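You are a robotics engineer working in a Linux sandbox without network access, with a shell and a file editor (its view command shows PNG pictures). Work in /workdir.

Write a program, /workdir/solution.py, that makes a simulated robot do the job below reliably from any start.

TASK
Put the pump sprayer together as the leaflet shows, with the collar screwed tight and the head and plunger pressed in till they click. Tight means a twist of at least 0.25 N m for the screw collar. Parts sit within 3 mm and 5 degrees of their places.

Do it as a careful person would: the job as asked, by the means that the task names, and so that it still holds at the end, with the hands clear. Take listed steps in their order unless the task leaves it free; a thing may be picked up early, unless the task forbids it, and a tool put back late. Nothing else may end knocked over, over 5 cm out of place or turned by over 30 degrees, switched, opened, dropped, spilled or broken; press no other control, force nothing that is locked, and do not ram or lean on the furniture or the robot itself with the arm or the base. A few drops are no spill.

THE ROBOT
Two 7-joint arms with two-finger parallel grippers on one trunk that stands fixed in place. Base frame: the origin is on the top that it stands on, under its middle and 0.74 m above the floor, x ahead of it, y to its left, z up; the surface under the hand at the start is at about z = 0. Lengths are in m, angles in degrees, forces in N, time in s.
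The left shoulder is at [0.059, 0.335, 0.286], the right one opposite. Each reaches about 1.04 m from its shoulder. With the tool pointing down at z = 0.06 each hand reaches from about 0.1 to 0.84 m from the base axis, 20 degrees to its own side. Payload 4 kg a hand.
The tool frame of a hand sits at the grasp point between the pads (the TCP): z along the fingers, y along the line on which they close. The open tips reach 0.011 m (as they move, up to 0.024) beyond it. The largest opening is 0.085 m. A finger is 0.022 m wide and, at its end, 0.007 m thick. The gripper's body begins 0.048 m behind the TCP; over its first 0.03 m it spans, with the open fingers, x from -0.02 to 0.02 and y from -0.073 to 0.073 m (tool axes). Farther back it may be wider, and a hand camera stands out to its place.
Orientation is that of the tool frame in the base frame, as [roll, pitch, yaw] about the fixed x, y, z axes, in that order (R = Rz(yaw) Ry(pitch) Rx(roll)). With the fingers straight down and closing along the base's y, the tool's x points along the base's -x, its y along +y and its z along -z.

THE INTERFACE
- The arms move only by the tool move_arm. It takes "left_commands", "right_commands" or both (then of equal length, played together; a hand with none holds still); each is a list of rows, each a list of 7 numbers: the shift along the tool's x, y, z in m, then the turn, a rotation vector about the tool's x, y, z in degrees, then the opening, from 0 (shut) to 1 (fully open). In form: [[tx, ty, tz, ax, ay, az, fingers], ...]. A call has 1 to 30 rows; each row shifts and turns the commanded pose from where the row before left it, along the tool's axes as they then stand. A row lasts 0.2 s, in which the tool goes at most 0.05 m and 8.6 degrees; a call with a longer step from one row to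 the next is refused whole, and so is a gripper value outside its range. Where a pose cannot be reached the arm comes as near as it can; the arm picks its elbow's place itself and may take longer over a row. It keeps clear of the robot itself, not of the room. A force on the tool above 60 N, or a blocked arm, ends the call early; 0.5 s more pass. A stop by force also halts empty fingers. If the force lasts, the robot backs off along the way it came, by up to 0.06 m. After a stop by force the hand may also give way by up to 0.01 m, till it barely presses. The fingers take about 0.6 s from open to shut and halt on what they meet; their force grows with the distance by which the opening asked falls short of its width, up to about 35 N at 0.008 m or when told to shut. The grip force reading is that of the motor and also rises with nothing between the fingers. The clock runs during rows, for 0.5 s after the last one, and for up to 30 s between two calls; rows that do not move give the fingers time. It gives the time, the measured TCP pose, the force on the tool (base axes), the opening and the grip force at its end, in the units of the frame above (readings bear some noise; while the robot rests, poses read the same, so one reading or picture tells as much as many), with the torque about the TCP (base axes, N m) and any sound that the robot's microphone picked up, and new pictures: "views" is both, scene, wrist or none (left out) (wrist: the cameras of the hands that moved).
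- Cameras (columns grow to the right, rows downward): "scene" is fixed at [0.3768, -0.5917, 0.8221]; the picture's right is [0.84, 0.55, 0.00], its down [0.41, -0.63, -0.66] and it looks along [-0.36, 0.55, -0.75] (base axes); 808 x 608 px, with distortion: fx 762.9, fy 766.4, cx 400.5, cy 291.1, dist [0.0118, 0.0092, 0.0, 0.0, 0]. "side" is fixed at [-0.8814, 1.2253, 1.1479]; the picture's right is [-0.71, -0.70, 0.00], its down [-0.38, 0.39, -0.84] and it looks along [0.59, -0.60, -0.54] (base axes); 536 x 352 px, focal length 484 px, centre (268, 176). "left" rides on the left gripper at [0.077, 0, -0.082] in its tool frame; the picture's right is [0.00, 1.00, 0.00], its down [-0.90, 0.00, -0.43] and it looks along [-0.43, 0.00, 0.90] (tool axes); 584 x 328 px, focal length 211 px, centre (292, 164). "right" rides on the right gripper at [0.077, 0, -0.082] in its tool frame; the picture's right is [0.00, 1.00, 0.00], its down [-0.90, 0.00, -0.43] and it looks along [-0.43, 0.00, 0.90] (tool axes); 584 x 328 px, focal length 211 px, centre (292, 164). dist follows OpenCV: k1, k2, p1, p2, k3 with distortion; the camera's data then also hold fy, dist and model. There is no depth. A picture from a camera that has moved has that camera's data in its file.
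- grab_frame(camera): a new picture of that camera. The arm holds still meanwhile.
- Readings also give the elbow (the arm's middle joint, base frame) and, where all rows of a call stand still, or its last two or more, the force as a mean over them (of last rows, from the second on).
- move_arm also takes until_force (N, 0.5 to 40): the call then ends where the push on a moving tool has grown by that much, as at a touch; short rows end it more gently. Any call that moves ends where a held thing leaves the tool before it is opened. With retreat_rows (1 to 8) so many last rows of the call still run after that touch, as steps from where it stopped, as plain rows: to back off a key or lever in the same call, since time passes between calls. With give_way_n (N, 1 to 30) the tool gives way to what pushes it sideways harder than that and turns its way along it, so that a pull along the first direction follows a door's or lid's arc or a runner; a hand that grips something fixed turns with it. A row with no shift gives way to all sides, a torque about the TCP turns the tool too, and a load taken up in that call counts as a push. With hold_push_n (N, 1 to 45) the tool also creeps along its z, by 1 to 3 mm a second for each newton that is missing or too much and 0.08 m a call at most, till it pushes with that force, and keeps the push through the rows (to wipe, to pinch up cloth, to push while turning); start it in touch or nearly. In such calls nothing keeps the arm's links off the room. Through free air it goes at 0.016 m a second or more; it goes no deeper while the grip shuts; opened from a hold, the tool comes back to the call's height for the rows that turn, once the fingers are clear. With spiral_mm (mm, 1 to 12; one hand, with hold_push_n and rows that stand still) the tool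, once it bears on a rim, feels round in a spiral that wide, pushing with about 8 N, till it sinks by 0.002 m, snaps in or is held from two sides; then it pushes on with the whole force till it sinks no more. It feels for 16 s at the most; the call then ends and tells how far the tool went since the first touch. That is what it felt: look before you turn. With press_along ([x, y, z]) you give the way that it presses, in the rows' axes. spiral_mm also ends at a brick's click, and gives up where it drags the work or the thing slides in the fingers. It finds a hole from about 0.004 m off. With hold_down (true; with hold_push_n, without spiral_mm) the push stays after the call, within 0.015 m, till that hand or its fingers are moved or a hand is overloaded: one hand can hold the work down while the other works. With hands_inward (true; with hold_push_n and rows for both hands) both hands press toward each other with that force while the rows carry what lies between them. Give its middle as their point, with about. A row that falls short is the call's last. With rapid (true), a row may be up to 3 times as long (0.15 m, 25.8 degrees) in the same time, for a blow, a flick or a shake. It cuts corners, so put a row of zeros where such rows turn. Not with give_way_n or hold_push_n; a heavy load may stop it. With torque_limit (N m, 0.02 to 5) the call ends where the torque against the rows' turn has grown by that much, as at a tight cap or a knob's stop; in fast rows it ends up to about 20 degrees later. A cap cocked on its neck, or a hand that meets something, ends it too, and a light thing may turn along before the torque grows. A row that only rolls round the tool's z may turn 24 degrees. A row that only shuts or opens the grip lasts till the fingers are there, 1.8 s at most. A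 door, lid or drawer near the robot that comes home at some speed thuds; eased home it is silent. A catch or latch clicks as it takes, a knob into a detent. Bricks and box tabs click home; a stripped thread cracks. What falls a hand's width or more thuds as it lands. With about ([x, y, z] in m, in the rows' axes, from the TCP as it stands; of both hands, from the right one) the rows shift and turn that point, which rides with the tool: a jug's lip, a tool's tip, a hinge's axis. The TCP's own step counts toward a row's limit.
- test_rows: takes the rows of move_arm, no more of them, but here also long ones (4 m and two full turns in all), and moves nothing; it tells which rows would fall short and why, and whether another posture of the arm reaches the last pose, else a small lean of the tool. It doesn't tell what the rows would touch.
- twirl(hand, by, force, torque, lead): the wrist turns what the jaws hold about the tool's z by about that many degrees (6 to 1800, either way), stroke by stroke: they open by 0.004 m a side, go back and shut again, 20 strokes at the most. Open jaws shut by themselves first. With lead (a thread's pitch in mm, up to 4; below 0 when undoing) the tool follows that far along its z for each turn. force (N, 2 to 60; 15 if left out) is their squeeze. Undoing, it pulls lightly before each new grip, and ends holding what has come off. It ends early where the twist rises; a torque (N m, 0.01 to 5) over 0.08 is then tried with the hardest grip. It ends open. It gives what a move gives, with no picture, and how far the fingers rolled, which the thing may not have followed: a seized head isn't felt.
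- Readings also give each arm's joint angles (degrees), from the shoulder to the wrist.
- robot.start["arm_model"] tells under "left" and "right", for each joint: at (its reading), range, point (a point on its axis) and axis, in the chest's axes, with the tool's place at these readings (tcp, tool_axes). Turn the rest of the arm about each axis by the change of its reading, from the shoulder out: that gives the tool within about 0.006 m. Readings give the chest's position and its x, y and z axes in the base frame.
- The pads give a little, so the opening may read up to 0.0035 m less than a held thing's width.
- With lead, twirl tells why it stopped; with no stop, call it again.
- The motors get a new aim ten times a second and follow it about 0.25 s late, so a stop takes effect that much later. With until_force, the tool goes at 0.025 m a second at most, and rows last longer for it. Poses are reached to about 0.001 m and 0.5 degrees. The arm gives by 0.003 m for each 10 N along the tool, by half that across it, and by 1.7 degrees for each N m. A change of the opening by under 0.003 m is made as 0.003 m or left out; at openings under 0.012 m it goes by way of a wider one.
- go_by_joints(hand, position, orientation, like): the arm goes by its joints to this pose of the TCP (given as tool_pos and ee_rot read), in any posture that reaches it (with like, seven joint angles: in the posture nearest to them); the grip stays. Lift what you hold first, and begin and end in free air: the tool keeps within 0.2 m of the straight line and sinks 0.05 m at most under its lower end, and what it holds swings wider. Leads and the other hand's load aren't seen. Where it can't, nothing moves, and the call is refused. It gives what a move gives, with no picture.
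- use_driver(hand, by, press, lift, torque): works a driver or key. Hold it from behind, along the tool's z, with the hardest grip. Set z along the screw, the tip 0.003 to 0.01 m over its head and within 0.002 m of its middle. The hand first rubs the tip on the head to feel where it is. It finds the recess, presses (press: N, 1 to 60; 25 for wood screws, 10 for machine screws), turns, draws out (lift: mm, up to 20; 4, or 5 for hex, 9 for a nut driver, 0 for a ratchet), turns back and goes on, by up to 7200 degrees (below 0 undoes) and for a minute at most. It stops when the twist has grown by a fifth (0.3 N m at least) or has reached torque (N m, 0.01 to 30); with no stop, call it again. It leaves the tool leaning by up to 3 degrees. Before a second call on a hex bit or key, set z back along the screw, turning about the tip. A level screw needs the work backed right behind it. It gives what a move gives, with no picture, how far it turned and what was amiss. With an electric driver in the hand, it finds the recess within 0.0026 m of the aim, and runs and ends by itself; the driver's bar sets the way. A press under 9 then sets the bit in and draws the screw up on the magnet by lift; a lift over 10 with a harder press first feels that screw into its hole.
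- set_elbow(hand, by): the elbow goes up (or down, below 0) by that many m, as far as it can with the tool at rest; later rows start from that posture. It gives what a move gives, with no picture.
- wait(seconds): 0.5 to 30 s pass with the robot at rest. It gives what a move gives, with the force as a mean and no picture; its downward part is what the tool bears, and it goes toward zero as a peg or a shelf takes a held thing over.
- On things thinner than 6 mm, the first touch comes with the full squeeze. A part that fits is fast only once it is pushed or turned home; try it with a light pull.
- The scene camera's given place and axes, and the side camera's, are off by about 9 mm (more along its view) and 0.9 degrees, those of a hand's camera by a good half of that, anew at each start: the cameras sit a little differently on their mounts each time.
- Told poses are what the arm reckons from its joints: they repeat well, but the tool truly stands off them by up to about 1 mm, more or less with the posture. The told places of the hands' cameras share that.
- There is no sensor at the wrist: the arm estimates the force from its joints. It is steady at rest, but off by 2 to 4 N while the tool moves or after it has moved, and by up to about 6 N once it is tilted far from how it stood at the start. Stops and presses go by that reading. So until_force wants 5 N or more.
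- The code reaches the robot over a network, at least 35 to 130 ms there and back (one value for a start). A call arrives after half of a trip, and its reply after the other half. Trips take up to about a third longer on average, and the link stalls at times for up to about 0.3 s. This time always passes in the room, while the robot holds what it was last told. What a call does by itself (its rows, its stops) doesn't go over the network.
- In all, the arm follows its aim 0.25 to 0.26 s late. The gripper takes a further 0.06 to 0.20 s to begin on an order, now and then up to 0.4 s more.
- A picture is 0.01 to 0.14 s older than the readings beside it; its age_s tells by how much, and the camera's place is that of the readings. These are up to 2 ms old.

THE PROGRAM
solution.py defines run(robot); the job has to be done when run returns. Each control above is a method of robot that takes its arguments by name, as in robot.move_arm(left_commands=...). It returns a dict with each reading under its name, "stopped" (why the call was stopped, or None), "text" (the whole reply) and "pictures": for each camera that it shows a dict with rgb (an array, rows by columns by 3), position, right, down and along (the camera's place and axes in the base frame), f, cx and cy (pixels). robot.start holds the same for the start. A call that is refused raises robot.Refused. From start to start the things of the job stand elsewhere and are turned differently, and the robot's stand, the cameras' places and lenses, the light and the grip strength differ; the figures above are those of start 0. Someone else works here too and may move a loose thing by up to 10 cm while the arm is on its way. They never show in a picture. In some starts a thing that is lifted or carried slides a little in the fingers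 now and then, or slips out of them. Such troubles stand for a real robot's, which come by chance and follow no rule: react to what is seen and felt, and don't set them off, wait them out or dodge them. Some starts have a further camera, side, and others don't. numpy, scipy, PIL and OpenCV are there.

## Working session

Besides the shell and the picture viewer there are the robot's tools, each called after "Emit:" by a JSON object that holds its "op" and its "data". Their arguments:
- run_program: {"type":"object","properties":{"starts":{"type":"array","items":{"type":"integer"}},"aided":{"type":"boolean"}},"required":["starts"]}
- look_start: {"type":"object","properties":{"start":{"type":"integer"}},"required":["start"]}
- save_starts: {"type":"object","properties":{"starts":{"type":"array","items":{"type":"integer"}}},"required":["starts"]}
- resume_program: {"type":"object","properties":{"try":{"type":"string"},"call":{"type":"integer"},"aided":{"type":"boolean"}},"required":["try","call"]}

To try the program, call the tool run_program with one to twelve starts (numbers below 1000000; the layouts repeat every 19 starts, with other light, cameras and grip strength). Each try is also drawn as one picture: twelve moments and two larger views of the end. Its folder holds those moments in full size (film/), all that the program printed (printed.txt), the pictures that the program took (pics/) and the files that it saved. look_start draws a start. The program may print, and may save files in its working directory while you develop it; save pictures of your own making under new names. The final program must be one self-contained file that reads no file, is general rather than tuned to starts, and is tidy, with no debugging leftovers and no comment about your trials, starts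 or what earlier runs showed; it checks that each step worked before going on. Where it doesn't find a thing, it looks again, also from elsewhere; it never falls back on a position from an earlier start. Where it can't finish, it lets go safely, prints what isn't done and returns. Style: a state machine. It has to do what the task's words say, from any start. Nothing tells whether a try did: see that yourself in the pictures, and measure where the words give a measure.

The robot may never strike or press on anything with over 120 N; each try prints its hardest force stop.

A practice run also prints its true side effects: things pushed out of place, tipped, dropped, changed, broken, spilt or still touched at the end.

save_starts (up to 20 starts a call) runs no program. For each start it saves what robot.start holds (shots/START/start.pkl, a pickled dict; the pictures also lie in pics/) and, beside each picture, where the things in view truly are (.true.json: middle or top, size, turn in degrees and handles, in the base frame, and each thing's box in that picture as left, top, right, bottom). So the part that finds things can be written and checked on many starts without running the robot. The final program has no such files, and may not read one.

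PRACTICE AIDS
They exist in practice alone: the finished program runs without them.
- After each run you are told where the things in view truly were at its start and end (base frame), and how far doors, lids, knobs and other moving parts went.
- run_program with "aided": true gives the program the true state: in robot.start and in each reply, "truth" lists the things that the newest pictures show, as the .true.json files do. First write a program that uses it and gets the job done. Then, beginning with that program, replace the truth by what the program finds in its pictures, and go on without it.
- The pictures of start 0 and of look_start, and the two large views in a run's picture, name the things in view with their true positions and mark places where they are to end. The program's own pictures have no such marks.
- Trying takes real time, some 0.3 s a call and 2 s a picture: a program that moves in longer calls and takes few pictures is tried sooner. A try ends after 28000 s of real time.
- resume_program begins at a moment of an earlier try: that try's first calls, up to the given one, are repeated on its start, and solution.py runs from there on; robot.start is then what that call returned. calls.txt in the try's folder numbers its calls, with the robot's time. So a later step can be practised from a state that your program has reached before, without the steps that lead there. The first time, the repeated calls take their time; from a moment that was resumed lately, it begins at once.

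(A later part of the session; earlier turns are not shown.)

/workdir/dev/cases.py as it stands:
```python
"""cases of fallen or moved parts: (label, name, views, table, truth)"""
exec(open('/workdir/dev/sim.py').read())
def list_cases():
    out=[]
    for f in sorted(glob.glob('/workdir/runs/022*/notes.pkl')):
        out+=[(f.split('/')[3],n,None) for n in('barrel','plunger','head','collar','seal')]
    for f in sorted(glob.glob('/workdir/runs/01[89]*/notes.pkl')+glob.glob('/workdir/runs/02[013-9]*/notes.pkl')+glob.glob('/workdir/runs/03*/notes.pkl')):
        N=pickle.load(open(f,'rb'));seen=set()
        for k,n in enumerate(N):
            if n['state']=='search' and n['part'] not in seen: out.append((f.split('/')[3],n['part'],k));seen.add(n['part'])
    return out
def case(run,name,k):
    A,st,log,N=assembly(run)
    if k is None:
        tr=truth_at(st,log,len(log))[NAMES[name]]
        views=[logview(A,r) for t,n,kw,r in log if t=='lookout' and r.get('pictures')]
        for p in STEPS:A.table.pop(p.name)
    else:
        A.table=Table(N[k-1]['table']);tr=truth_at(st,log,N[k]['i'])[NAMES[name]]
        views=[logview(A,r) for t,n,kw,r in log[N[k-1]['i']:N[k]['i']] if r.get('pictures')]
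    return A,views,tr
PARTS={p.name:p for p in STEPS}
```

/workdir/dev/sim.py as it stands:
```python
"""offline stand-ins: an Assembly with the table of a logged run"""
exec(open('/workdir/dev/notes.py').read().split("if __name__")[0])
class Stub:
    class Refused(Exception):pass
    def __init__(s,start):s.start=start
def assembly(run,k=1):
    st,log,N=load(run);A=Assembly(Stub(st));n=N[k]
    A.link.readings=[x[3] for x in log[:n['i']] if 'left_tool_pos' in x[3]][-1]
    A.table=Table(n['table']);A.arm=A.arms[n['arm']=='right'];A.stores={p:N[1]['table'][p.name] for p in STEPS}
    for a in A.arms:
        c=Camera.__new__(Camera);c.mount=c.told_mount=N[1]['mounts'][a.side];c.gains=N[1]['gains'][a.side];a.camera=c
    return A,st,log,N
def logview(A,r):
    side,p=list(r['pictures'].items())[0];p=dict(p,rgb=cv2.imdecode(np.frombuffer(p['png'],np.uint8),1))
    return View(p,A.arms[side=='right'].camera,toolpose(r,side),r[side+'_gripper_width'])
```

Emit:
{"op": "run_program", "data": {"starts": [500,501,502,503,504,505,506,507,508,509,510,511]}}

```text
start 500: the program ran to its end; ended at 601 s after 181 calls; force stops 0; side effects: none; picture: runs/051_start500/film.png
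truly, at the start (base frame, m): pump barrel middle [0.23, 0.27, 0.092], turned -90.0 degrees; screw collar middle [0.103, -0.151, 0.011], turned -61.0 degrees; sprayer head middle [0.25, -0.248, 0.025], turned -90.0 degrees; pump plunger middle [0.23, 0.21, 0.099], turned -90.0 degrees; sprayer leaflet middle [0.447, 0.098, 0.133], turned -98.0 degrees; sprayer bottle middle [0.21, 0.0, 0.069], turned -90.0 degrees
truly, at the end (base frame, m): pump barrel middle [0.209, 0.001, 0.095], turned -86.0 degrees; screw collar middle [0.21, 0.0, 0.13], turned -45.0 degrees; sprayer head middle [0.209, 0.003, 0.156], turned -90.0 degrees; pump plunger middle [0.209, 0.001, 0.142], turned -120.0 degrees; glass polish tub middle [0.58, 0.52, 0.045], turned -72.0 degrees
The sprayer is assembled.

start 501: the program ran to its end; ended at 591 s after 180 calls; force stops 0; side effects: none; picture: runs/051_start501/film.png
truly, at the start (base frame, m): neck seal middle [0.212, 0.108, 0.006], turned -67.0 degrees; pump barrel middle [0.23, 0.27, 0.092], turned -90.0 degrees; screw collar middle [0.013, -0.108, 0.011], turned -66.0 degrees; sprayer head middle [0.25, -0.248, 0.025], turned -90.0 degrees; pump plunger middle [0.23, 0.21, 0.099], turned -90.0 degrees; sprayer leaflet middle [0.481, 0.056, 0.133], turned -101.0 degrees; sprayer bottle middle [0.21, 0.0, 0.069], turned -90.0 degrees; glass polish tub middle [0.58, 0.52, 0.045], turned -72.0 degrees
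truly, at the end (base frame, m): neck seal middle [0.21, -0.001, 0.127], turned -78.0 degrees; pump barrel middle [0.21, -0.001, 0.095], turned -89.0 degrees; screw collar middle [0.21, 0.0, 0.13], turned -43.0 degrees; sprayer head middle [0.21, 0.001, 0.157], turned -90.0 degrees; pump plunger middle [0.21, -0.001, 0.142], turned -120.0 degrees; glass polish tub middle [0.58, 0.52, 0.045], turned -72.0 degrees
The sprayer is assembled.

start 502: the program ran to its end; ended at 708 s after 235 calls; force stops 0; side effects: none; picture: runs/051_start502/film.png
truly, at the start (base frame, m): neck seal middle [0.081, 0.244, 0.006], turned -93.0 degrees; pump barrel middle [0.23, 0.27, 0.092], turned -90.0 degrees; screw collar middle [0.089, -0.197, 0.011], turned -69.0 degrees; sprayer head middle [0.25, -0.248, 0.025], turned -90.0 degrees; pump plunger middle [0.23, 0.21, 0.099], turned -90.0 degrees; sprayer leaflet middle [0.467, -0.084, 0.133], turned -70.0 degrees; sprayer bottle middle [0.21, 0.0, 0.069], turned -90.0 degrees
truly, at the end (base frame, m): neck seal middle [0.21, -0.001, 0.127], turned -143.0 degrees; pump barrel middle [0.21, -0.001, 0.095], turned -90.0 degrees; screw collar middle [0.21, -0.001, 0.13], turned -63.0 degrees; sprayer head middle [0.21, 0.001, 0.156], turned -91.0 degrees; pump plunger middle [0.21, -0.001, 0.142], turned -120.0 degrees; glass polish tub middle [0.58, 0.52, 0.045], turned -72.0 degrees
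approach (seal): it is not where it was last seen
aim (head): it has slid in the fingers
aim (head): it has slid in the fingers
The sprayer is assembled.

start 503: the program ran to its end; ended at 630 s after 191 calls; force stops 0; side effects: none; picture: runs/051_start503/film.png
truly, at the start (base frame, m): neck seal middle [0.145, 0.13, 0.006], turned -110.0 degrees; pump barrel middle [0.23, 0.17, 0.092], turned -90.0 degrees; screw collar middle [0.036, -0.176, 0.011], turned -91.0 degrees; sprayer head middle [0.25, -0.348, 0.025], turned -90.0 degrees; pump plunger middle [0.23, 0.11, 0.099], turned -90.0 degrees; sprayer leaflet middle [0.503, -0.011, 0.133], turned -98.0 degrees; sprayer bottle middle [0.21, -0.1, 0.069], turned -90.0 degrees; glass polish tub middle [0.58, 0.42, 0.045], turned -72.0 degrees
truly, at the end (base frame, m): neck seal middle [0.211, -0.101, 0.127], turned -142.0 degrees; pump barrel middle [0.211, -0.101, 0.095], turned -91.0 degrees; screw collar middle [0.21, -0.1, 0.13], turned -68.0 degrees; sprayer head middle [0.211, -0.099, 0.157], turned -90.0 degrees; pump plunger middle [0.211, -0.101, 0.142], turned -103.0 degrees
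The sprayer is assembled.

start 504: the program ran to its end; ended at 636 s after 195 calls; force stops 0; side effects: none; picture: runs/051_start504/film.png
truly, at the start (base frame, m): neck seal middle [0.139, 0.11, 0.006], turned -58.0 degrees; pump barrel middle [0.23, 0.27, 0.092], turned -90.0 degrees; screw collar middle [0.11, -0.227, 0.011], turned -52.0 degrees; sprayer head middle [0.25, -0.248, 0.025], turned -90.0 degrees; pump plunger middle [0.23, 0.21, 0.099], turned -90.0 degrees; sprayer leaflet middle [0.531, 0.068, 0.133], turned -90.0 degrees; sprayer bottle middle [0.21, 0.0, 0.069], turned -90.0 degrees
truly, at the end (base frame, m): neck seal middle [0.21, 0.001, 0.127], turned -57.0 degrees; pump barrel middle [0.21, 0.001, 0.095], turned -86.0 degrees; screw collar middle [0.21, 0.0, 0.13], turned -37.0 degrees; sprayer head middle [0.209, 0.003, 0.156], turned -90.0 degrees; pump plunger middle [0.21, 0.001, 0.142], turned -120.0 degrees; glass polish tub middle [0.58, 0.52, 0.045], turned -72.0 degrees
take (collar): it is not where it was last seen
The sprayer is assembled.

start 505: the program ran to its end; ended at 648 s after 203 calls; force stops 0; side effects: none; picture: runs/051_start505/film.png
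truly, at the start (base frame, m): neck seal middle [0.168, 0.168, 0.006], turned -108.0 degrees; pump barrel middle [0.23, 0.27, 0.092], turned -90.0 degrees; screw collar middle [0.129, -0.101, 0.011], turned -94.0 degrees; sprayer head middle [0.25, -0.248, 0.025], turned -90.0 degrees; pump plunger middle [0.23, 0.21, 0.099], turned -90.0 degrees; sprayer leaflet middle [0.404, -0.103, 0.133], turned -90.0 degrees; sprayer bottle middle [0.21, 0.0, 0.069], turned -90.0 degrees; glass polish tub middle [0.58, 0.52, 0.045], turned -72.0 degrees
truly, at the end (base frame, m): neck seal middle [0.209, 0.0, 0.127], turned -132.0 degrees; pump barrel middle [0.209, 0.001, 0.095], turned -83.0 degrees; screw collar middle [0.21, 0.0, 0.13], turned -101.0 degrees; sprayer head middle [0.209, 0.003, 0.156], turned -90.0 degrees; pump plunger middle [0.209, 0.001, 0.142], turned -120.0 degrees; glass polish tub middle [0.58, 0.52, 0.045], turned -72.0 degrees
approach (collar): it is not where it was last seen
The sprayer is assembled.

start 506: the program ran to its end; ended at 590 s after 183 calls; force stops 0; side effects: none; picture: runs/051_start506/film.png
truly, at the start (base frame, m): neck seal middle [0.054, 0.111, 0.006], turned -81.0 degrees; pump barrel middle [0.23, 0.27, 0.092], turned -90.0 degrees; screw collar middle [0.034, -0.103, 0.011], turned -82.0 degrees; sprayer head middle [0.25, -0.248, 0.025], turned -90.0 degrees; pump plunger middle [0.23, 0.21, 0.099], turned -90.0 degrees; sprayer leaflet middle [0.452, -0.031, 0.133], turned -74.0 degrees; sprayer bottle middle [0.21, 0.0, 0.069], turned -90.0 degrees
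truly, at the end (base frame, m): neck seal middle [0.21, 0.0, 0.127], turned -107.0 degrees; screw collar middle [0.21, 0.0, 0.13], turned -65.0 degrees; sprayer head middle [0.211, 0.001, 0.157], turned -90.0 degrees; pump plunger middle [0.211, -0.001, 0.142], turned -120.0 degrees; glass polish tub middle [0.58, 0.52, 0.045], turned -72.0 degrees
The sprayer is assembled.

start 507: the program ran to its end; ended at 586 s after 182 calls; force stops 0; side effects: none; picture: runs/051_start507/film.png
truly, at the start (base frame, m): neck seal middle [0.115, 0.158, 0.006], turned -56.0 degrees; pump barrel middle [0.23, 0.27, 0.092], turned -90.0 degrees; screw collar middle [0.167, -0.179, 0.011], turned -122.0 degrees; sprayer head middle [0.25, -0.248, 0.025], turned -90.0 degrees; pump plunger middle [0.23, 0.21, 0.099], turned -90.0 degrees; sprayer leaflet middle [0.482, 0.116, 0.133], turned -72.0 degrees; sprayer bottle middle [0.21, 0.0, 0.069], turned -90.0 degrees; glass polish tub middle [0.58, 0.52, 0.045], turned -72.0 degrees
truly, at the end (base frame, m): neck seal middle [0.211, 0.0, 0.127], turned -70.0 degrees; pump barrel middle [0.21, 0.0, 0.095], turned -90.0 degrees; screw collar middle [0.21, 0.0, 0.13], turned -125.0 degrees; sprayer head middle [0.21, 0.002, 0.156], turned -90.0 degrees; pump plunger middle [0.21, 0.0, 0.142], turned -120.0 degrees
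The sprayer is assembled.

start 508: the program ran to its end; ended at 811 s after 243 calls; force stops 0; side effects: none; picture: runs/051_start508/film.png
truly, at the start (base frame, m): neck seal middle [0.13, 0.23, 0.006], turned -97.0 degrees; pump barrel middle [0.23, 0.27, 0.092], turned -90.0 degrees; screw collar middle [0.111, -0.144, 0.011], turned -113.0 degrees; sprayer head middle [0.25, -0.248, 0.025], turned -90.0 degrees; pump plunger middle [0.23, 0.21, 0.099], turned -90.0 degrees; sprayer leaflet middle [0.394, 0.057, 0.133], turned -90.0 degrees; sprayer bottle middle [0.21, 0.0, 0.069], turned -90.0 degrees; glass polish tub middle [0.58, 0.52, 0.045], turned -72.0 degrees
truly, at the end (base frame, m): neck seal middle [0.21, -0.001, 0.127], turned -113.0 degrees; pump barrel middle [0.21, -0.002, 0.095], turned -85.0 degrees; screw collar middle [0.21, 0.0, 0.13], turned -104.0 degrees; sprayer head middle [0.21, 0.0, 0.157], turned -91.0 degrees; pump plunger middle [0.21, -0.002, 0.142], turned -120.0 degrees; glass polish tub middle [0.58, 0.52, 0.045], turned -72.0 degrees
carry (head): a move was cut short: stopped (left hand): the held thing left the tool; the commanded pose is now the measured one
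The sprayer is assembled.

start 509: the program ran to its end; ended at 591 s after 181 calls; force stops 0; side effects: none; picture: runs/051_start509/film.png
truly, at the start (base frame, m): neck seal middle [0.152, 0.093, 0.006], turned -56.0 degrees; pump barrel middle [0.23, 0.22, 0.092], turned -90.0 degrees; screw collar middle [0.05, -0.132, 0.011], turned -96.0 degrees; sprayer head middle [0.25, -0.298, 0.025], turned -90.0 degrees; pump plunger middle [0.23, 0.16, 0.099], turned -90.0 degrees; sprayer leaflet middle [0.418, -0.059, 0.133], turned -81.0 degrees; sprayer bottle middle [0.21, -0.05, 0.069], turned -90.0 degrees; hose clip box middle [0.59, -0.54, 0.026], turned -99.0 degrees; glass polish tub middle [0.58, 0.47, 0.045], turned -72.0 degrees
truly, at the end (base frame, m): neck seal middle [0.21, -0.049, 0.127], turned -75.0 degrees; pump barrel middle [0.21, -0.049, 0.095], turned -95.0 degrees; screw collar middle [0.21, -0.05, 0.13], turned -74.0 degrees; sprayer head middle [0.21, -0.047, 0.157], turned -90.0 degrees; pump plunger middle [0.21, -0.049, 0.142], turned -120.0 degrees
The sprayer is assembled.

start 510: the program ran to its end; ended at 580 s after 181 calls; force stops 0; side effects: none; picture: runs/051_start510/film.png
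truly, at the start (base frame, m): neck seal middle [0.038, 0.217, 0.006], turned -113.0 degrees; pump barrel middle [0.23, 0.27, 0.092], turned -90.0 degrees; screw collar middle [0.034, -0.193, 0.011], turned -76.0 degrees; sprayer head middle [0.25, -0.248, 0.025], turned -90.0 degrees; pump plunger middle [0.23, 0.21, 0.099], turned -90.0 degrees; sprayer leaflet middle [0.451, -0.062, 0.133], turned -72.0 degrees; sprayer bottle middle [0.21, 0.0, 0.069], turned -90.0 degrees; glass polish tub middle [0.58, 0.52, 0.045], turned -72.0 degrees
truly, at the end (base frame, m): neck seal middle [0.21, -0.001, 0.127], turned -134.0 degrees; pump barrel middle [0.21, -0.001, 0.095], turned -90.0 degrees; screw collar middle [0.21, 0.0, 0.13], turned -63.0 degrees; sprayer head middle [0.21, 0.001, 0.157], turned -90.0 degrees; pump plunger middle [0.21, -0.001, 0.142], turned -120.0 degrees; glass polish tub middle [0.58, 0.52, 0.045], turned -72.0 degrees
The sprayer is assembled.

start 511: the program ran to its end; ended at 586 s after 182 calls; force stops 0; side effects: none; picture: runs/051_start511/film.png
truly, at the start (base frame, m): neck seal middle [0.141, 0.185, 0.006], turned -93.0 degrees; pump barrel middle [0.23, 0.27, 0.092], turned -90.0 degrees; screw collar middle [0.166, -0.161, 0.011], turned -62.0 degrees; sprayer head middle [0.25, -0.248, 0.025], turned -90.0 degrees; pump plunger middle [0.23, 0.21, 0.099], turned -90.0 degrees; sprayer leaflet middle [0.479, -0.026, 0.133], turned -71.0 degrees; sprayer bottle middle [0.21, 0.0, 0.069], turned -90.0 degrees
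truly, at the end (base frame, m): neck seal middle [0.209, 0.0, 0.127], turned -126.0 degrees; pump barrel middle [0.209, 0.0, 0.095], turned -89.0 degrees; screw collar middle [0.21, 0.0, 0.13], turned -67.0 degrees; sprayer head middle [0.209, 0.002, 0.156], turned -91.0 degrees; pump plunger middle [0.209, 0.0, 0.142], turned -121.0 degrees; glass polish tub middle [0.58, 0.52, 0.045], turned -72.0 degrees
The sprayer is assembled.
```

```bash
cd /workdir; cat /tmp/survey.txt; python dev/notes.py 051_start508 120 | cut -c1-170; python dev/notes.py 051_start502 120 | cut -c1-170
```

```text
124 354s cpu1 l collar check est [ 0.21  -0.     0.139] t0 0.8 
132 458s cpu0 l collar tighten est [ 0.21  -0.     0.139] t0 
139 476s cpu1 l collar check est [ 0.21 -0.    0.13] t0 0.83 
142 486s cpu1 l head approach est [ 0.25  -0.249  0.024] t0 0.97 
146 492s cpu0 l head take est [ 0.251 -0.249  0.025] t0 
147 494s cpu0 l head lift est [ 0.25  -0.249  0.074] t0 
148 496s cpu0 l head carry est [ 0.252 -0.209  0.13 ] t1 a move was cut short: stopped (left hand): the held thing le
150 498s cpu0 l head recover est [ 0.25  -0.249  0.024] t0 
156 519s cpu11 l head search est [ 0.324 -0.199  0.019] t90 0.08 0.65 
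164 551s cpu44 l head inspect est [ 0.322 -0.199  0.019] t90 0.62 
173 607s cpu2 l head approach est [ 0.322 -0.199  0.019] t90 0.93 
177 613s cpu0 l head take est [ 0.322 -0.199  0.019] t90 
178 616s cpu0 l head lift est [ 0.322 -0.199  0.069] t90 
185 631s cpu2 l head lay_down est [ 0.118 -0.181  0.027] t25 
194 656s cpu40 l head inspect est [ 0.117 -0.182  0.017] t4 0.8 
198 700s cpu1 l head approach est [ 0.117 -0.182  0.017] t4 0.93 
202 706s cpu0 l head take est [ 0.117 -0.183  0.017] t4 
203 708s cpu0 l head lift est [ 0.118 -0.183  0.067] t4 
206 716s cpu1 l head carry est [0.21  0.001 0.213] t2 0.84 
209 720s cpu1 l head aim est [0.21  0.001 0.192] t0 0.86 
213 728s cpu0 l head fit est [ 0.21  -0.     0.155] t0 
218 745s cpu3 l head check est [0.21  0.001 0.156] t1 0.82 
221 757s cpu2 l plunger approach est [0.23  0.21  0.099] t0 0.78 
225 763s cpu0 l plunger take est [0.23  0.209 0.099] t0 
226 768s cpu0 l plunger lift est [0.23  0.209 0.21 ] t0 
228 771s cpu1 l plunger carry est [ 0.21  -0.001  0.257] t0 0.86 
231 774s cpu1 l plunger aim est [ 0.21  -0.002  0.236] t0 0.92 
235 785s cpu0 l plunger fit est [ 0.211 -0.003  0.141] t1 
240 803s cpu1 l plunger check est [ 0.21  -0.002  0.142] t0 1.01 
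243 811s cpu0 l plunger finish est [ 0.21  -0.002  0.142] t0 
120 352s cpu1 l collar carry est [0.21  0.    0.209] t0 0.77 
122 354s cpu0 l collar aim est [0.211 0.001 0.188] t0 
127 361s cpu0 l collar fit est [ 0.21  -0.001  0.139] t0 
132 376s cpu1 l collar check est [ 0.21  -0.     0.138] t0 0.79 
140 479s cpu0 l collar tighten est [ 0.21  -0.     0.138] t0 
146 496s cpu1 l collar check est [ 0.21  -0.     0.129] t0 0.85 
149 505s cpu1 l head approach est [ 0.25  -0.248  0.024] t0 0.89 
153 511s cpu0 l head take est [ 0.25  -0.248  0.024] t0 
154 514s cpu0 l head lift est [ 0.25  -0.248  0.075] t0 
157 518s cpu1 l head carry est [0.211 0.002 0.213] t2 0.84 
160 522s cpu1 l head aim est [0.21  0.001 0.192] t0 0.77 it has slid in the fingers
161 525s cpu0 l head recover est [0.21  0.001 0.213] t0 
165 529s cpu2 l head carry est [0.21  0.003 0.208] t1 0.67 
168 533s cpu1 l head aim est [0.209 0.002 0.193] t0 0.8 it has slid in the fingers
169 536s cpu0 l head recover est [0.209 0.001 0.214] t0 
172 539s cpu1 l head carry est [0.21  0.001 0.214] t0 0.68 
174 542s cpu0 l head aim est [0.211 0.001 0.193] t0 
178 549s cpu0 l head fit est [ 0.21  -0.001  0.157] t1 
183 567s cpu3 l head check est [ 0.21  -0.     0.168] t5 0.79 
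195 591s cpu0 l head level est [ 0.21  -0.     0.168] t5 
200 608s cpu3 l head check est [0.21  0.    0.158] t0 0.82 
205 625s cpu0 l head press est [0.21  0.    0.158] t0 
210 642s cpu3 l head check est [0.21  0.001 0.156] t0 0.8 
213 654s cpu2 l plunger approach est [0.23  0.21  0.099] t0 0.76 
217 660s cpu0 l plunger take est [0.23  0.21  0.099] t0 
218 665s cpu0 l plunger lift est [0.231 0.209 0.21 ] t0 
220 668s cpu1 l plunger carry est [ 0.211 -0.001  0.257] t0 0.81 
223 671s cpu1 l plunger aim est [ 0.211 -0.001  0.236] t1 0.75 
227 682s cpu0 l plunger fit est [ 0.211 -0.002  0.142] t0 
232 700s cpu1 l plunger check est [ 0.21  -0.002  0.143] t0 1.04 
235 708s cpu0 l plunger finish est [ 0.21  -0.002  0.143] t0 
```

View /workdir/runs/051_start508/film.png

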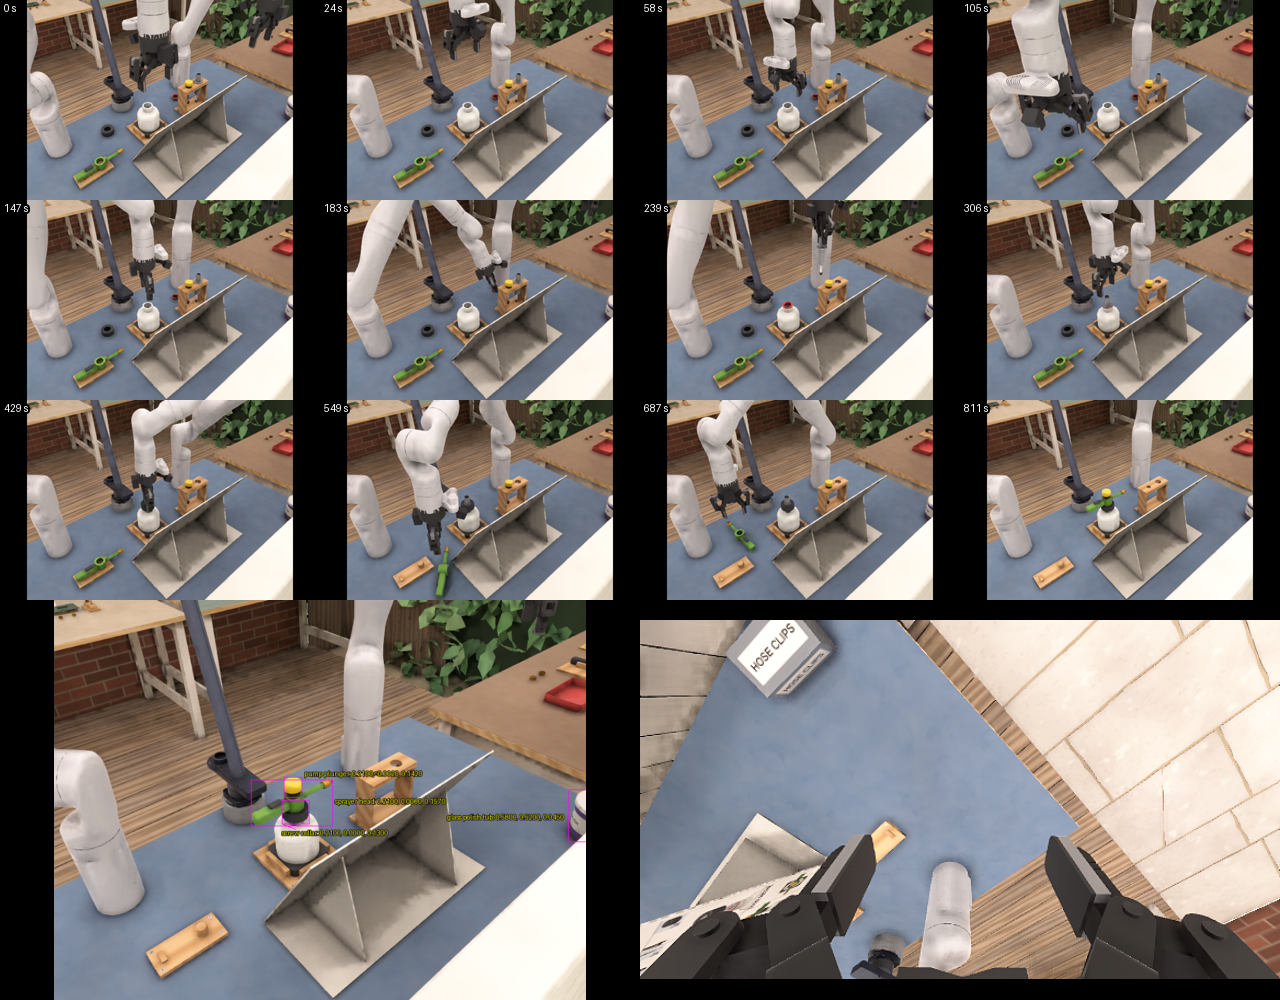

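```bash
cd /workdir; ps aux | grep t_survey | head -3; cat /tmp/survey.txt; awk 'length>120{print FILENAME": "FNR": "length}' dev/final.py; python - <<'E'
import ast,re
s=open('/workdir/dev/final.py').read()
t=ast.parse(s)
names=set()
for n in ast.walk(t):
    if isinstance(n,(ast.FunctionDef,ast.ClassDef)): names.add(n.name)
for n in t.body:
    if isinstance(n,ast.Assign):
        for x in n.targets:
            if isinstance(x,ast.Name): names.add(x.id)
for n in sorted(names):
    if len(re.findall(r'\b'+n+r'\b',s))<2: print('unused',n)
for m in re.finditer(r'\n{4,}',s): print('blank',s[:m.start()].count('\n')+1)
for m in re.finditer(r'[^\n]\n{1,2}# -----',s): print('tight',s[:m.start()].count('\n')+1)
E
cat dev/t_tight.py; cat dev/t_loose.py | head -50
```

```text
blank 222
blank 693
tight 454
exec(open('/workdir/dev/sim.py').read())
import glob,os
def tight_cases():
    out=[]
    for run in sorted(glob.glob('/workdir/runs/0[23]*_*')):
        run=os.path.basename(run)
        if int(run[:3]) in range(26,30):continue
        try: st,log,N=load(run)
        except Exception: continue
        seen=set()
        for k,n in enumerate(N):
            if n['state']=='approach' and n['err'] and 'no way' in n['err'] and n['part'] not in seen:
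                tr=truth_at(st,log,n['i']).get(NAMES[n['part']])
                if tr and np.linalg.norm(centre(n['part'],n['table'][n['part']])-tr['centre'])<0.008: seen.add(n['part']);out.append((run,k,n['part']))
    return out
def best(A,part,handles,extra):
    place=A.table[part.name];space=A.space(A.arm,part);o=[]
    for h in handles:
        c=np.array([h.grasp(*a) for a in itertools.product(h.headings,h.leans)])
        s=np.min([space.spare(raised(place,up)@c,h.width+extra) for up in (0,0.03)],axis=0);o.append('%.0f'%(s.max()*1e3))
    return o
if __name__=='__main__':
  for run,k,name in tight_cases():
    A,st,log,N=assembly(run,k);part=[p for p in STEPS if p.name==name][0];A.done=STEPS.index(part);place=A.table[name]
    now=next(itertools.chain(A.plans(place),A.plans(place,False)),None) is not None
    print(run,name,centre(name,place).round(3),'t%.0f'%tilt(place),'plan now' if now else 'NONE',best(A,part,[part.handle,*part.spares],0.022),best(A,part,[part.handle,*part.spares],0.010),flush=True)
"""t_loose.py parts [far|near] : find_loose on logged views against the truth"""
exec(open('/workdir/dev/cases.py').read())
mode=sys.argv[2]
def near_cases():
    out=[]
    for f in sorted(glob.glob('/workdir/runs/02[3-5]*/notes.pkl')+glob.glob('/workdir/runs/03*/notes.pkl')):
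        N=pickle.load(open(f,'rb'));seen=set()
        for k,n in enumerate(N):
            if n['state']=='inspect' and n['part'] not in seen and 'room' not in (n['err'] or ''): out.append((f.split('/')[3],n['part'],k));seen.add(n['part'])
    return out
def job(c):
    A,views,tr=case(*c);name=c[1]
    if tr['centre'][2]>0.08 or tr['centre'][0]>0.6 or not views:return
    t=time.process_time()
    if mode=='far': fit,pose=find_loose(views[:2],PARTS[name],A.table.covers(name),CELLS,SURE)
    else: fit,pose=find_loose(views,PARTS[name],A.table.covers(name),cells_near(frame(tr['centre']),0.13),1.0)
    t=time.process_time()-t
    if pose is None:return f'{c} none <<<'
    err=np.linalg.norm(centre(name,pose)-tr['centre'])*1e3
    return f"{c[0][1:3]}.{c[0][9:]} {name} t{tr['tilt']} {t:.0f}s -> {fit:.2f} e{err:.0f} t{tilt(pose):.0f}"+('  <<<' if err>6 or abs(tilt(pose)-tr['tilt'])>8 else '')
if __name__=='__main__':
    with Pool(2) as P:
        for o in P.imap(job,[c for n in sys.argv[1].split(',') for c in (list_cases() if mode=='far' else near_cases()) if c[1]==n]):
            if o:print(o,flush=True)
```

```bash
cd /workdir; cat > dev/build.sh <<'E'
#!/bin/sh
cd /workdir; python - <<'P'
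import glob
open('dev/final.py','w').write('\n\n\n'.join(open(f).read().strip('\n') for f in sorted(glob.glob('dev/p/[1-6]*.py')))+'\n')
P
if [ "$1" = final ]; then cp dev/final.py solution.py; else cat dev/final.py dev/trace.py $1 > solution.py; fi
python -m pyflakes dev/final.py 2>/dev/null; python -c "exec(open('/workdir/solution.py').read())" && wc -l solution.py
E
rm -rf dev/p_v4; cp -r dev/p dev/p_v4; dev/build.sh
```

```text
1790 solution.py
```

Emit:
{"op": "run_program", "data": {"starts": [512,513,514,515,516,517,518,519,520,521,522,523]}}

```text
start 512: the program ran to its end; ended at 588 s after 180 calls; force stops 0; side effects: none; picture: runs/052_start512/film.png
truly, at the start (base frame, m): neck seal middle [0.039, 0.197, 0.006], turned -101.0 degrees; pump barrel middle [0.23, 0.27, 0.092], turned -90.0 degrees; screw collar middle [0.089, -0.16, 0.011], turned -78.0 degrees; sprayer head middle [0.25, -0.248, 0.025], turned -90.0 degrees; pump plunger middle [0.23, 0.21, 0.099], turned -90.0 degrees; sprayer leaflet middle [0.453, 0.074, 0.133], turned -109.0 degrees; sprayer bottle middle [0.21, 0.0, 0.069], turned -90.0 degrees
truly, at the end (base frame, m): neck seal middle [0.211, 0.0, 0.127], turned -138.0 degrees; pump barrel middle [0.211, -0.001, 0.095], turned -82.0 degrees; screw collar middle [0.21, 0.0, 0.13], turned -63.0 degrees; sprayer head middle [0.21, 0.001, 0.157], turned -90.0 degrees; pump plunger middle [0.211, -0.001, 0.142], turned -125.0 degrees; glass polish tub middle [0.58, 0.52, 0.045], turned -72.0 degrees
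The sprayer is assembled.

start 513: the program ran to its end; ended at 632 s after 195 calls; force stops 0; side effects: none; picture: runs/052_start513/film.png
truly, at the start (base frame, m): neck seal middle [0.061, 0.23, 0.006], turned -125.0 degrees; pump barrel middle [0.18, 0.32, 0.092], turned -90.0 degrees; screw collar middle [0.074, -0.215, 0.011], turned -102.0 degrees; sprayer head middle [0.2, -0.198, 0.025], turned -90.0 degrees; pump plunger middle [0.18, 0.26, 0.099], turned -90.0 degrees; sprayer leaflet middle [0.372, -0.073, 0.133], turned -87.0 degrees; sprayer bottle middle [0.16, 0.05, 0.069], turned -90.0 degrees; glass polish tub middle [0.53, 0.57, 0.045], turned -72.0 degrees
truly, at the end (base frame, m): neck seal middle [0.16, 0.049, 0.127], turned -150.0 degrees; pump barrel middle [0.16, 0.049, 0.095], turned -89.0 degrees; screw collar middle [0.16, 0.05, 0.13], turned -104.0 degrees; sprayer head middle [0.16, 0.051, 0.156], turned -90.0 degrees; pump plunger middle [0.16, 0.049, 0.142], turned -100.0 degrees; glass polish tub middle [0.53, 0.57, 0.045], turned -72.0 degrees
The sprayer is assembled.

start 514: the program ran to its end; ended at 578 s after 177 calls; force stops 0; side effects: none; picture: runs/052_start514/film.png
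truly, at the start (base frame, m): neck seal middle [0.095, 0.189, 0.006], turned -88.0 degrees; pump barrel middle [0.23, 0.27, 0.092], turned -90.0 degrees; screw collar middle [0.131, -0.245, 0.011], turned -59.0 degrees; sprayer head middle [0.25, -0.248, 0.025], turned -90.0 degrees; pump plunger middle [0.23, 0.21, 0.099], turned -90.0 degrees; sprayer leaflet middle [0.476, -0.063, 0.133], turned -97.0 degrees; sprayer bottle middle [0.21, 0.0, 0.069], turned -90.0 degrees
truly, at the end (base frame, m): neck seal middle [0.211, 0.0, 0.127], turned -119.0 degrees; pump barrel middle [0.211, 0.0, 0.095], turned -89.0 degrees; screw collar middle [0.21, 0.0, 0.13], turned -64.0 degrees; sprayer head middle [0.211, 0.002, 0.157], turned -90.0 degrees; pump plunger middle [0.211, 0.0, 0.142], turned -120.0 degrees; glass polish tub middle [0.58, 0.52, 0.045], turned -72.0 degrees
The sprayer is assembled.

start 515: the program ran to its end; ended at 589 s after 182 calls; force stops 0; side effects: none; picture: runs/052_start515/film.png
truly, at the start (base frame, m): neck seal middle [0.111, 0.189, 0.006], turned -61.0 degrees; pump barrel middle [0.23, 0.27, 0.092], turned -90.0 degrees; screw collar middle [0.132, -0.137, 0.011], turned -85.0 degrees; sprayer head middle [0.25, -0.248, 0.025], turned -90.0 degrees; pump plunger middle [0.23, 0.21, 0.099], turned -90.0 degrees; sprayer leaflet middle [0.483, -0.043, 0.133], turned -74.0 degrees; sprayer bottle middle [0.21, 0.0, 0.069], turned -90.0 degrees; glass polish tub middle [0.58, 0.52, 0.045], turned -72.0 degrees
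truly, at the end (base frame, m): neck seal middle [0.211, -0.001, 0.127], turned -72.0 degrees; pump barrel middle [0.211, -0.001, 0.095], turned -90.0 degrees; screw collar middle [0.21, 0.0, 0.13], turned -91.0 degrees; sprayer head middle [0.211, 0.001, 0.157], turned -90.0 degrees; pump plunger middle [0.211, -0.001, 0.142], turned -120.0 degrees; glass polish tub middle [0.58, 0.52, 0.045], turned -72.0 degrees
The sprayer is assembled.

start 516: the program ran to its end; ended at 618 s after 183 calls; force stops 0; side effects: none; picture: runs/052_start516/film.png
truly, at the start (base frame, m): neck seal middle [0.215, 0.111, 0.006], turned -83.0 degrees; pump barrel middle [0.23, 0.27, 0.092], turned -90.0 degrees; screw collar middle [0.162, -0.128, 0.011], turned -128.0 degrees; sprayer head middle [0.25, -0.248, 0.025], turned -90.0 degrees; pump plunger middle [0.23, 0.21, 0.099], turned -90.0 degrees; sprayer leaflet middle [0.472, -0.028, 0.133], turned -99.0 degrees; sprayer bottle middle [0.21, 0.0, 0.069], turned -90.0 degrees
truly, at the end (base frame, m): neck seal middle [0.209, -0.001, 0.127], turned -119.0 degrees; pump barrel middle [0.209, -0.001, 0.095], turned -93.0 degrees; screw collar middle [0.21, 0.0, 0.13], turned -131.0 degrees; sprayer head middle [0.209, 0.001, 0.157], turned -91.0 degrees; pump plunger middle [0.209, -0.001, 0.142], turned -120.0 degrees; glass polish tub middle [0.58, 0.52, 0.045], turned -72.0 degrees
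The sprayer is assembled.

start 517: the program ran to its end; ended at 610 s after 181 calls; force stops 0; side effects: none; picture: runs/052_start517/film.png
truly, at the start (base frame, m): neck seal middle [0.162, 0.144, 0.006], turned -112.0 degrees; pump barrel middle [0.23, 0.27, 0.092], turned -90.0 degrees; screw collar middle [0.011, -0.11, 0.011], turned -68.0 degrees; sprayer head middle [0.25, -0.248, 0.025], turned -90.0 degrees; pump plunger middle [0.23, 0.21, 0.099], turned -90.0 degrees; sprayer leaflet middle [0.501, -0.122, 0.133], turned -81.0 degrees; sprayer bottle middle [0.21, 0.0, 0.069], turned -90.0 degrees
truly, at the end (base frame, m): neck seal middle [0.21, 0.0, 0.127], turned -126.0 degrees; pump barrel middle [0.211, 0.0, 0.095], turned -88.0 degrees; screw collar middle [0.21, 0.0, 0.13], turned -52.0 degrees; sprayer head middle [0.21, 0.002, 0.156], turned -90.0 degrees; pump plunger middle [0.211, 0.0, 0.142], turned -121.0 degrees; glass polish tub middle [0.58, 0.52, 0.045], turned -72.0 degrees
The sprayer is assembled.

start 518: the program ran to its end; ended at 585 s after 179 calls; force stops 0; side effects: none; picture: runs/052_start518/film.png
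truly, at the start (base frame, m): neck seal middle [0.032, 0.084, 0.006], turned -73.0 degrees; pump barrel middle [0.23, 0.27, 0.092], turned -90.0 degrees; screw collar middle [0.072, -0.177, 0.011], turned -78.0 degrees; sprayer head middle [0.25, -0.248, 0.025], turned -90.0 degrees; pump plunger middle [0.23, 0.21, 0.099], turned -90.0 degrees; sprayer leaflet middle [0.443, 0.076, 0.133], turned -91.0 degrees; sprayer bottle middle [0.21, 0.0, 0.069], turned -90.0 degrees
truly, at the end (base frame, m): pump barrel middle [0.21, -0.001, 0.095], turned -89.0 degrees; screw collar middle [0.21, 0.0, 0.13], turned -63.0 degrees; sprayer head middle [0.21, 0.002, 0.157], turned -90.0 degrees; pump plunger middle [0.21, -0.001, 0.142], turned -120.0 degrees; glass polish tub middle [0.58, 0.52, 0.045], turned -72.0 degrees
The sprayer is assembled.

start 519: the program ran to its end; ended at 578 s after 179 calls; force stops 0; side effects: none; picture: runs/052_start519/film.png
truly, at the start (base frame, m): neck seal middle [0.095, 0.065, 0.006], turned -108.0 degrees; pump barrel middle [0.23, 0.27, 0.092], turned -90.0 degrees; screw collar middle [0.103, -0.151, 0.011], turned -61.0 degrees; sprayer head middle [0.25, -0.248, 0.025], turned -90.0 degrees; pump plunger middle [0.23, 0.21, 0.099], turned -90.0 degrees; sprayer leaflet middle [0.447, 0.098, 0.133], turned -98.0 degrees; sprayer bottle middle [0.21, 0.0, 0.069], turned -90.0 degrees
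truly, at the end (base frame, m): neck seal middle [0.21, -0.001, 0.127], turned -114.0 degrees; pump barrel middle [0.211, 0.0, 0.095], turned -89.0 degrees; screw collar middle [0.21, 0.0, 0.13], turned -41.0 degrees; sprayer head middle [0.211, 0.002, 0.156], turned -90.0 degrees; pump plunger middle [0.211, 0.0, 0.142], turned -121.0 degrees; glass polish tub middle [0.58, 0.52, 0.045], turned -72.0 degrees
The sprayer is assembled.

start 520: the program ran to its end; ended at 581 s after 181 calls; force stops 0; side effects: none; picture: runs/052_start520/film.png
truly, at the start (base frame, m): neck seal middle [0.212, 0.108, 0.006], turned -67.0 degrees; pump barrel middle [0.23, 0.27, 0.092], turned -90.0 degrees; screw collar middle [0.013, -0.108, 0.011], turned -66.0 degrees; sprayer head middle [0.25, -0.248, 0.025], turned -90.0 degrees; pump plunger middle [0.23, 0.21, 0.099], turned -90.0 degrees; sprayer leaflet middle [0.481, 0.056, 0.133], turned -101.0 degrees; sprayer bottle middle [0.21, 0.0, 0.069], turned -90.0 degrees
truly, at the end (base frame, m): neck seal middle [0.211, -0.001, 0.127], turned -83.0 degrees; pump barrel middle [0.211, -0.001, 0.095], turned -84.0 degrees; screw collar middle [0.21, 0.0, 0.13], turned -49.0 degrees; sprayer head middle [0.21, 0.001, 0.156], turned -90.0 degrees; pump plunger middle [0.211, -0.001, 0.142], turned -124.0 degrees; glass polish tub middle [0.58, 0.52, 0.045], turned -72.0 degrees
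The sprayer is assembled.

start 521: the program ran to its end; ended at 1289 s after 419 calls; force stops 0; side effects: none; picture: runs/052_start521/film.png
truly, at the start (base frame, m): neck seal middle [0.081, 0.244, 0.006], turned -93.0 degrees; pump barrel middle [0.23, 0.27, 0.092], turned -90.0 degrees; screw collar middle [0.089, -0.197, 0.011], turned -69.0 degrees; sprayer head middle [0.25, -0.248, 0.025], turned -90.0 degrees; pump plunger middle [0.23, 0.21, 0.099], turned -90.0 degrees; sprayer leaflet middle [0.467, -0.084, 0.133], turned -70.0 degrees; glass polish tub middle [0.58, 0.52, 0.045], turned -72.0 degrees; sprayer bottle middle [0.21, 0.0, 0.069], turned -90.0 degrees
truly, at the end (base frame, m): neck seal middle [0.211, 0.0, 0.127], turned -93.0 degrees; screw collar middle [0.21, -0.001, 0.13], turned -61.0 degrees; sprayer head middle [0.211, 0.001, 0.157], turned -91.0 degrees; pump plunger middle [0.211, -0.001, 0.142], turned -120.0 degrees; glass polish tub middle [0.58, 0.52, 0.045], turned -72.0 degrees
carry (head): a move was cut short: stopped (left hand): the held thing left the tool; the commanded pose is now the measured one
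take (head): it has moved
aim (head): it has slid in the fingers
aim (head): it has slid in the fingers
The sprayer is assembled.

start 522: the program ran to its end; ended at 592 s after 181 calls; force stops 0; side effects: none; picture: runs/052_start522/film.png
truly, at the start (base frame, m): neck seal middle [0.145, 0.13, 0.006], turned -110.0 degrees; pump barrel middle [0.23, 0.17, 0.092], turned -90.0 degrees; screw collar middle [0.036, -0.176, 0.011], turned -91.0 degrees; sprayer head middle [0.25, -0.348, 0.025], turned -90.0 degrees; pump plunger middle [0.23, 0.11, 0.099], turned -90.0 degrees; sprayer leaflet middle [0.503, -0.011, 0.133], turned -98.0 degrees; sprayer bottle middle [0.21, -0.1, 0.069], turned -90.0 degrees
truly, at the end (base frame, m): neck seal middle [0.21, -0.101, 0.127], turned -136.0 degrees; pump barrel middle [0.211, -0.101, 0.095], turned -90.0 degrees; screw collar middle [0.21, -0.1, 0.13], turned -72.0 degrees; sprayer head middle [0.211, -0.099, 0.156], turned -89.0 degrees; pump plunger middle [0.211, -0.101, 0.142], turned -101.0 degrees
The sprayer is assembled.

start 523: the program ran to its end; ended at 688 s after 200 calls; force stops 0; side effects: none; picture: runs/052_start523/film.png
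truly, at the start (base frame, m): neck seal middle [0.139, 0.11, 0.006], turned -58.0 degrees; pump barrel middle [0.23, 0.27, 0.092], turned -90.0 degrees; screw collar middle [0.11, -0.227, 0.011], turned -52.0 degrees; sprayer head middle [0.25, -0.248, 0.025], turned -90.0 degrees; pump plunger middle [0.23, 0.21, 0.099], turned -90.0 degrees; sprayer bottle middle [0.21, 0.0, 0.069], turned -90.0 degrees; sprayer leaflet middle [0.531, 0.068, 0.133], turned -90.0 degrees
truly, at the end (base frame, m): neck seal middle [0.211, -0.001, 0.127], turned -59.0 degrees; pump barrel middle [0.211, -0.001, 0.095], turned -79.0 degrees; screw collar middle [0.21, 0.0, 0.13], turned -58.0 degrees; sprayer head middle [0.211, 0.001, 0.156], turned -90.0 degrees; pump plunger middle [0.211, -0.001, 0.142], turned -120.0 degrees; glass polish tub middle [0.58, 0.52, 0.045], turned -72.0 degrees
The sprayer is assembled.
```

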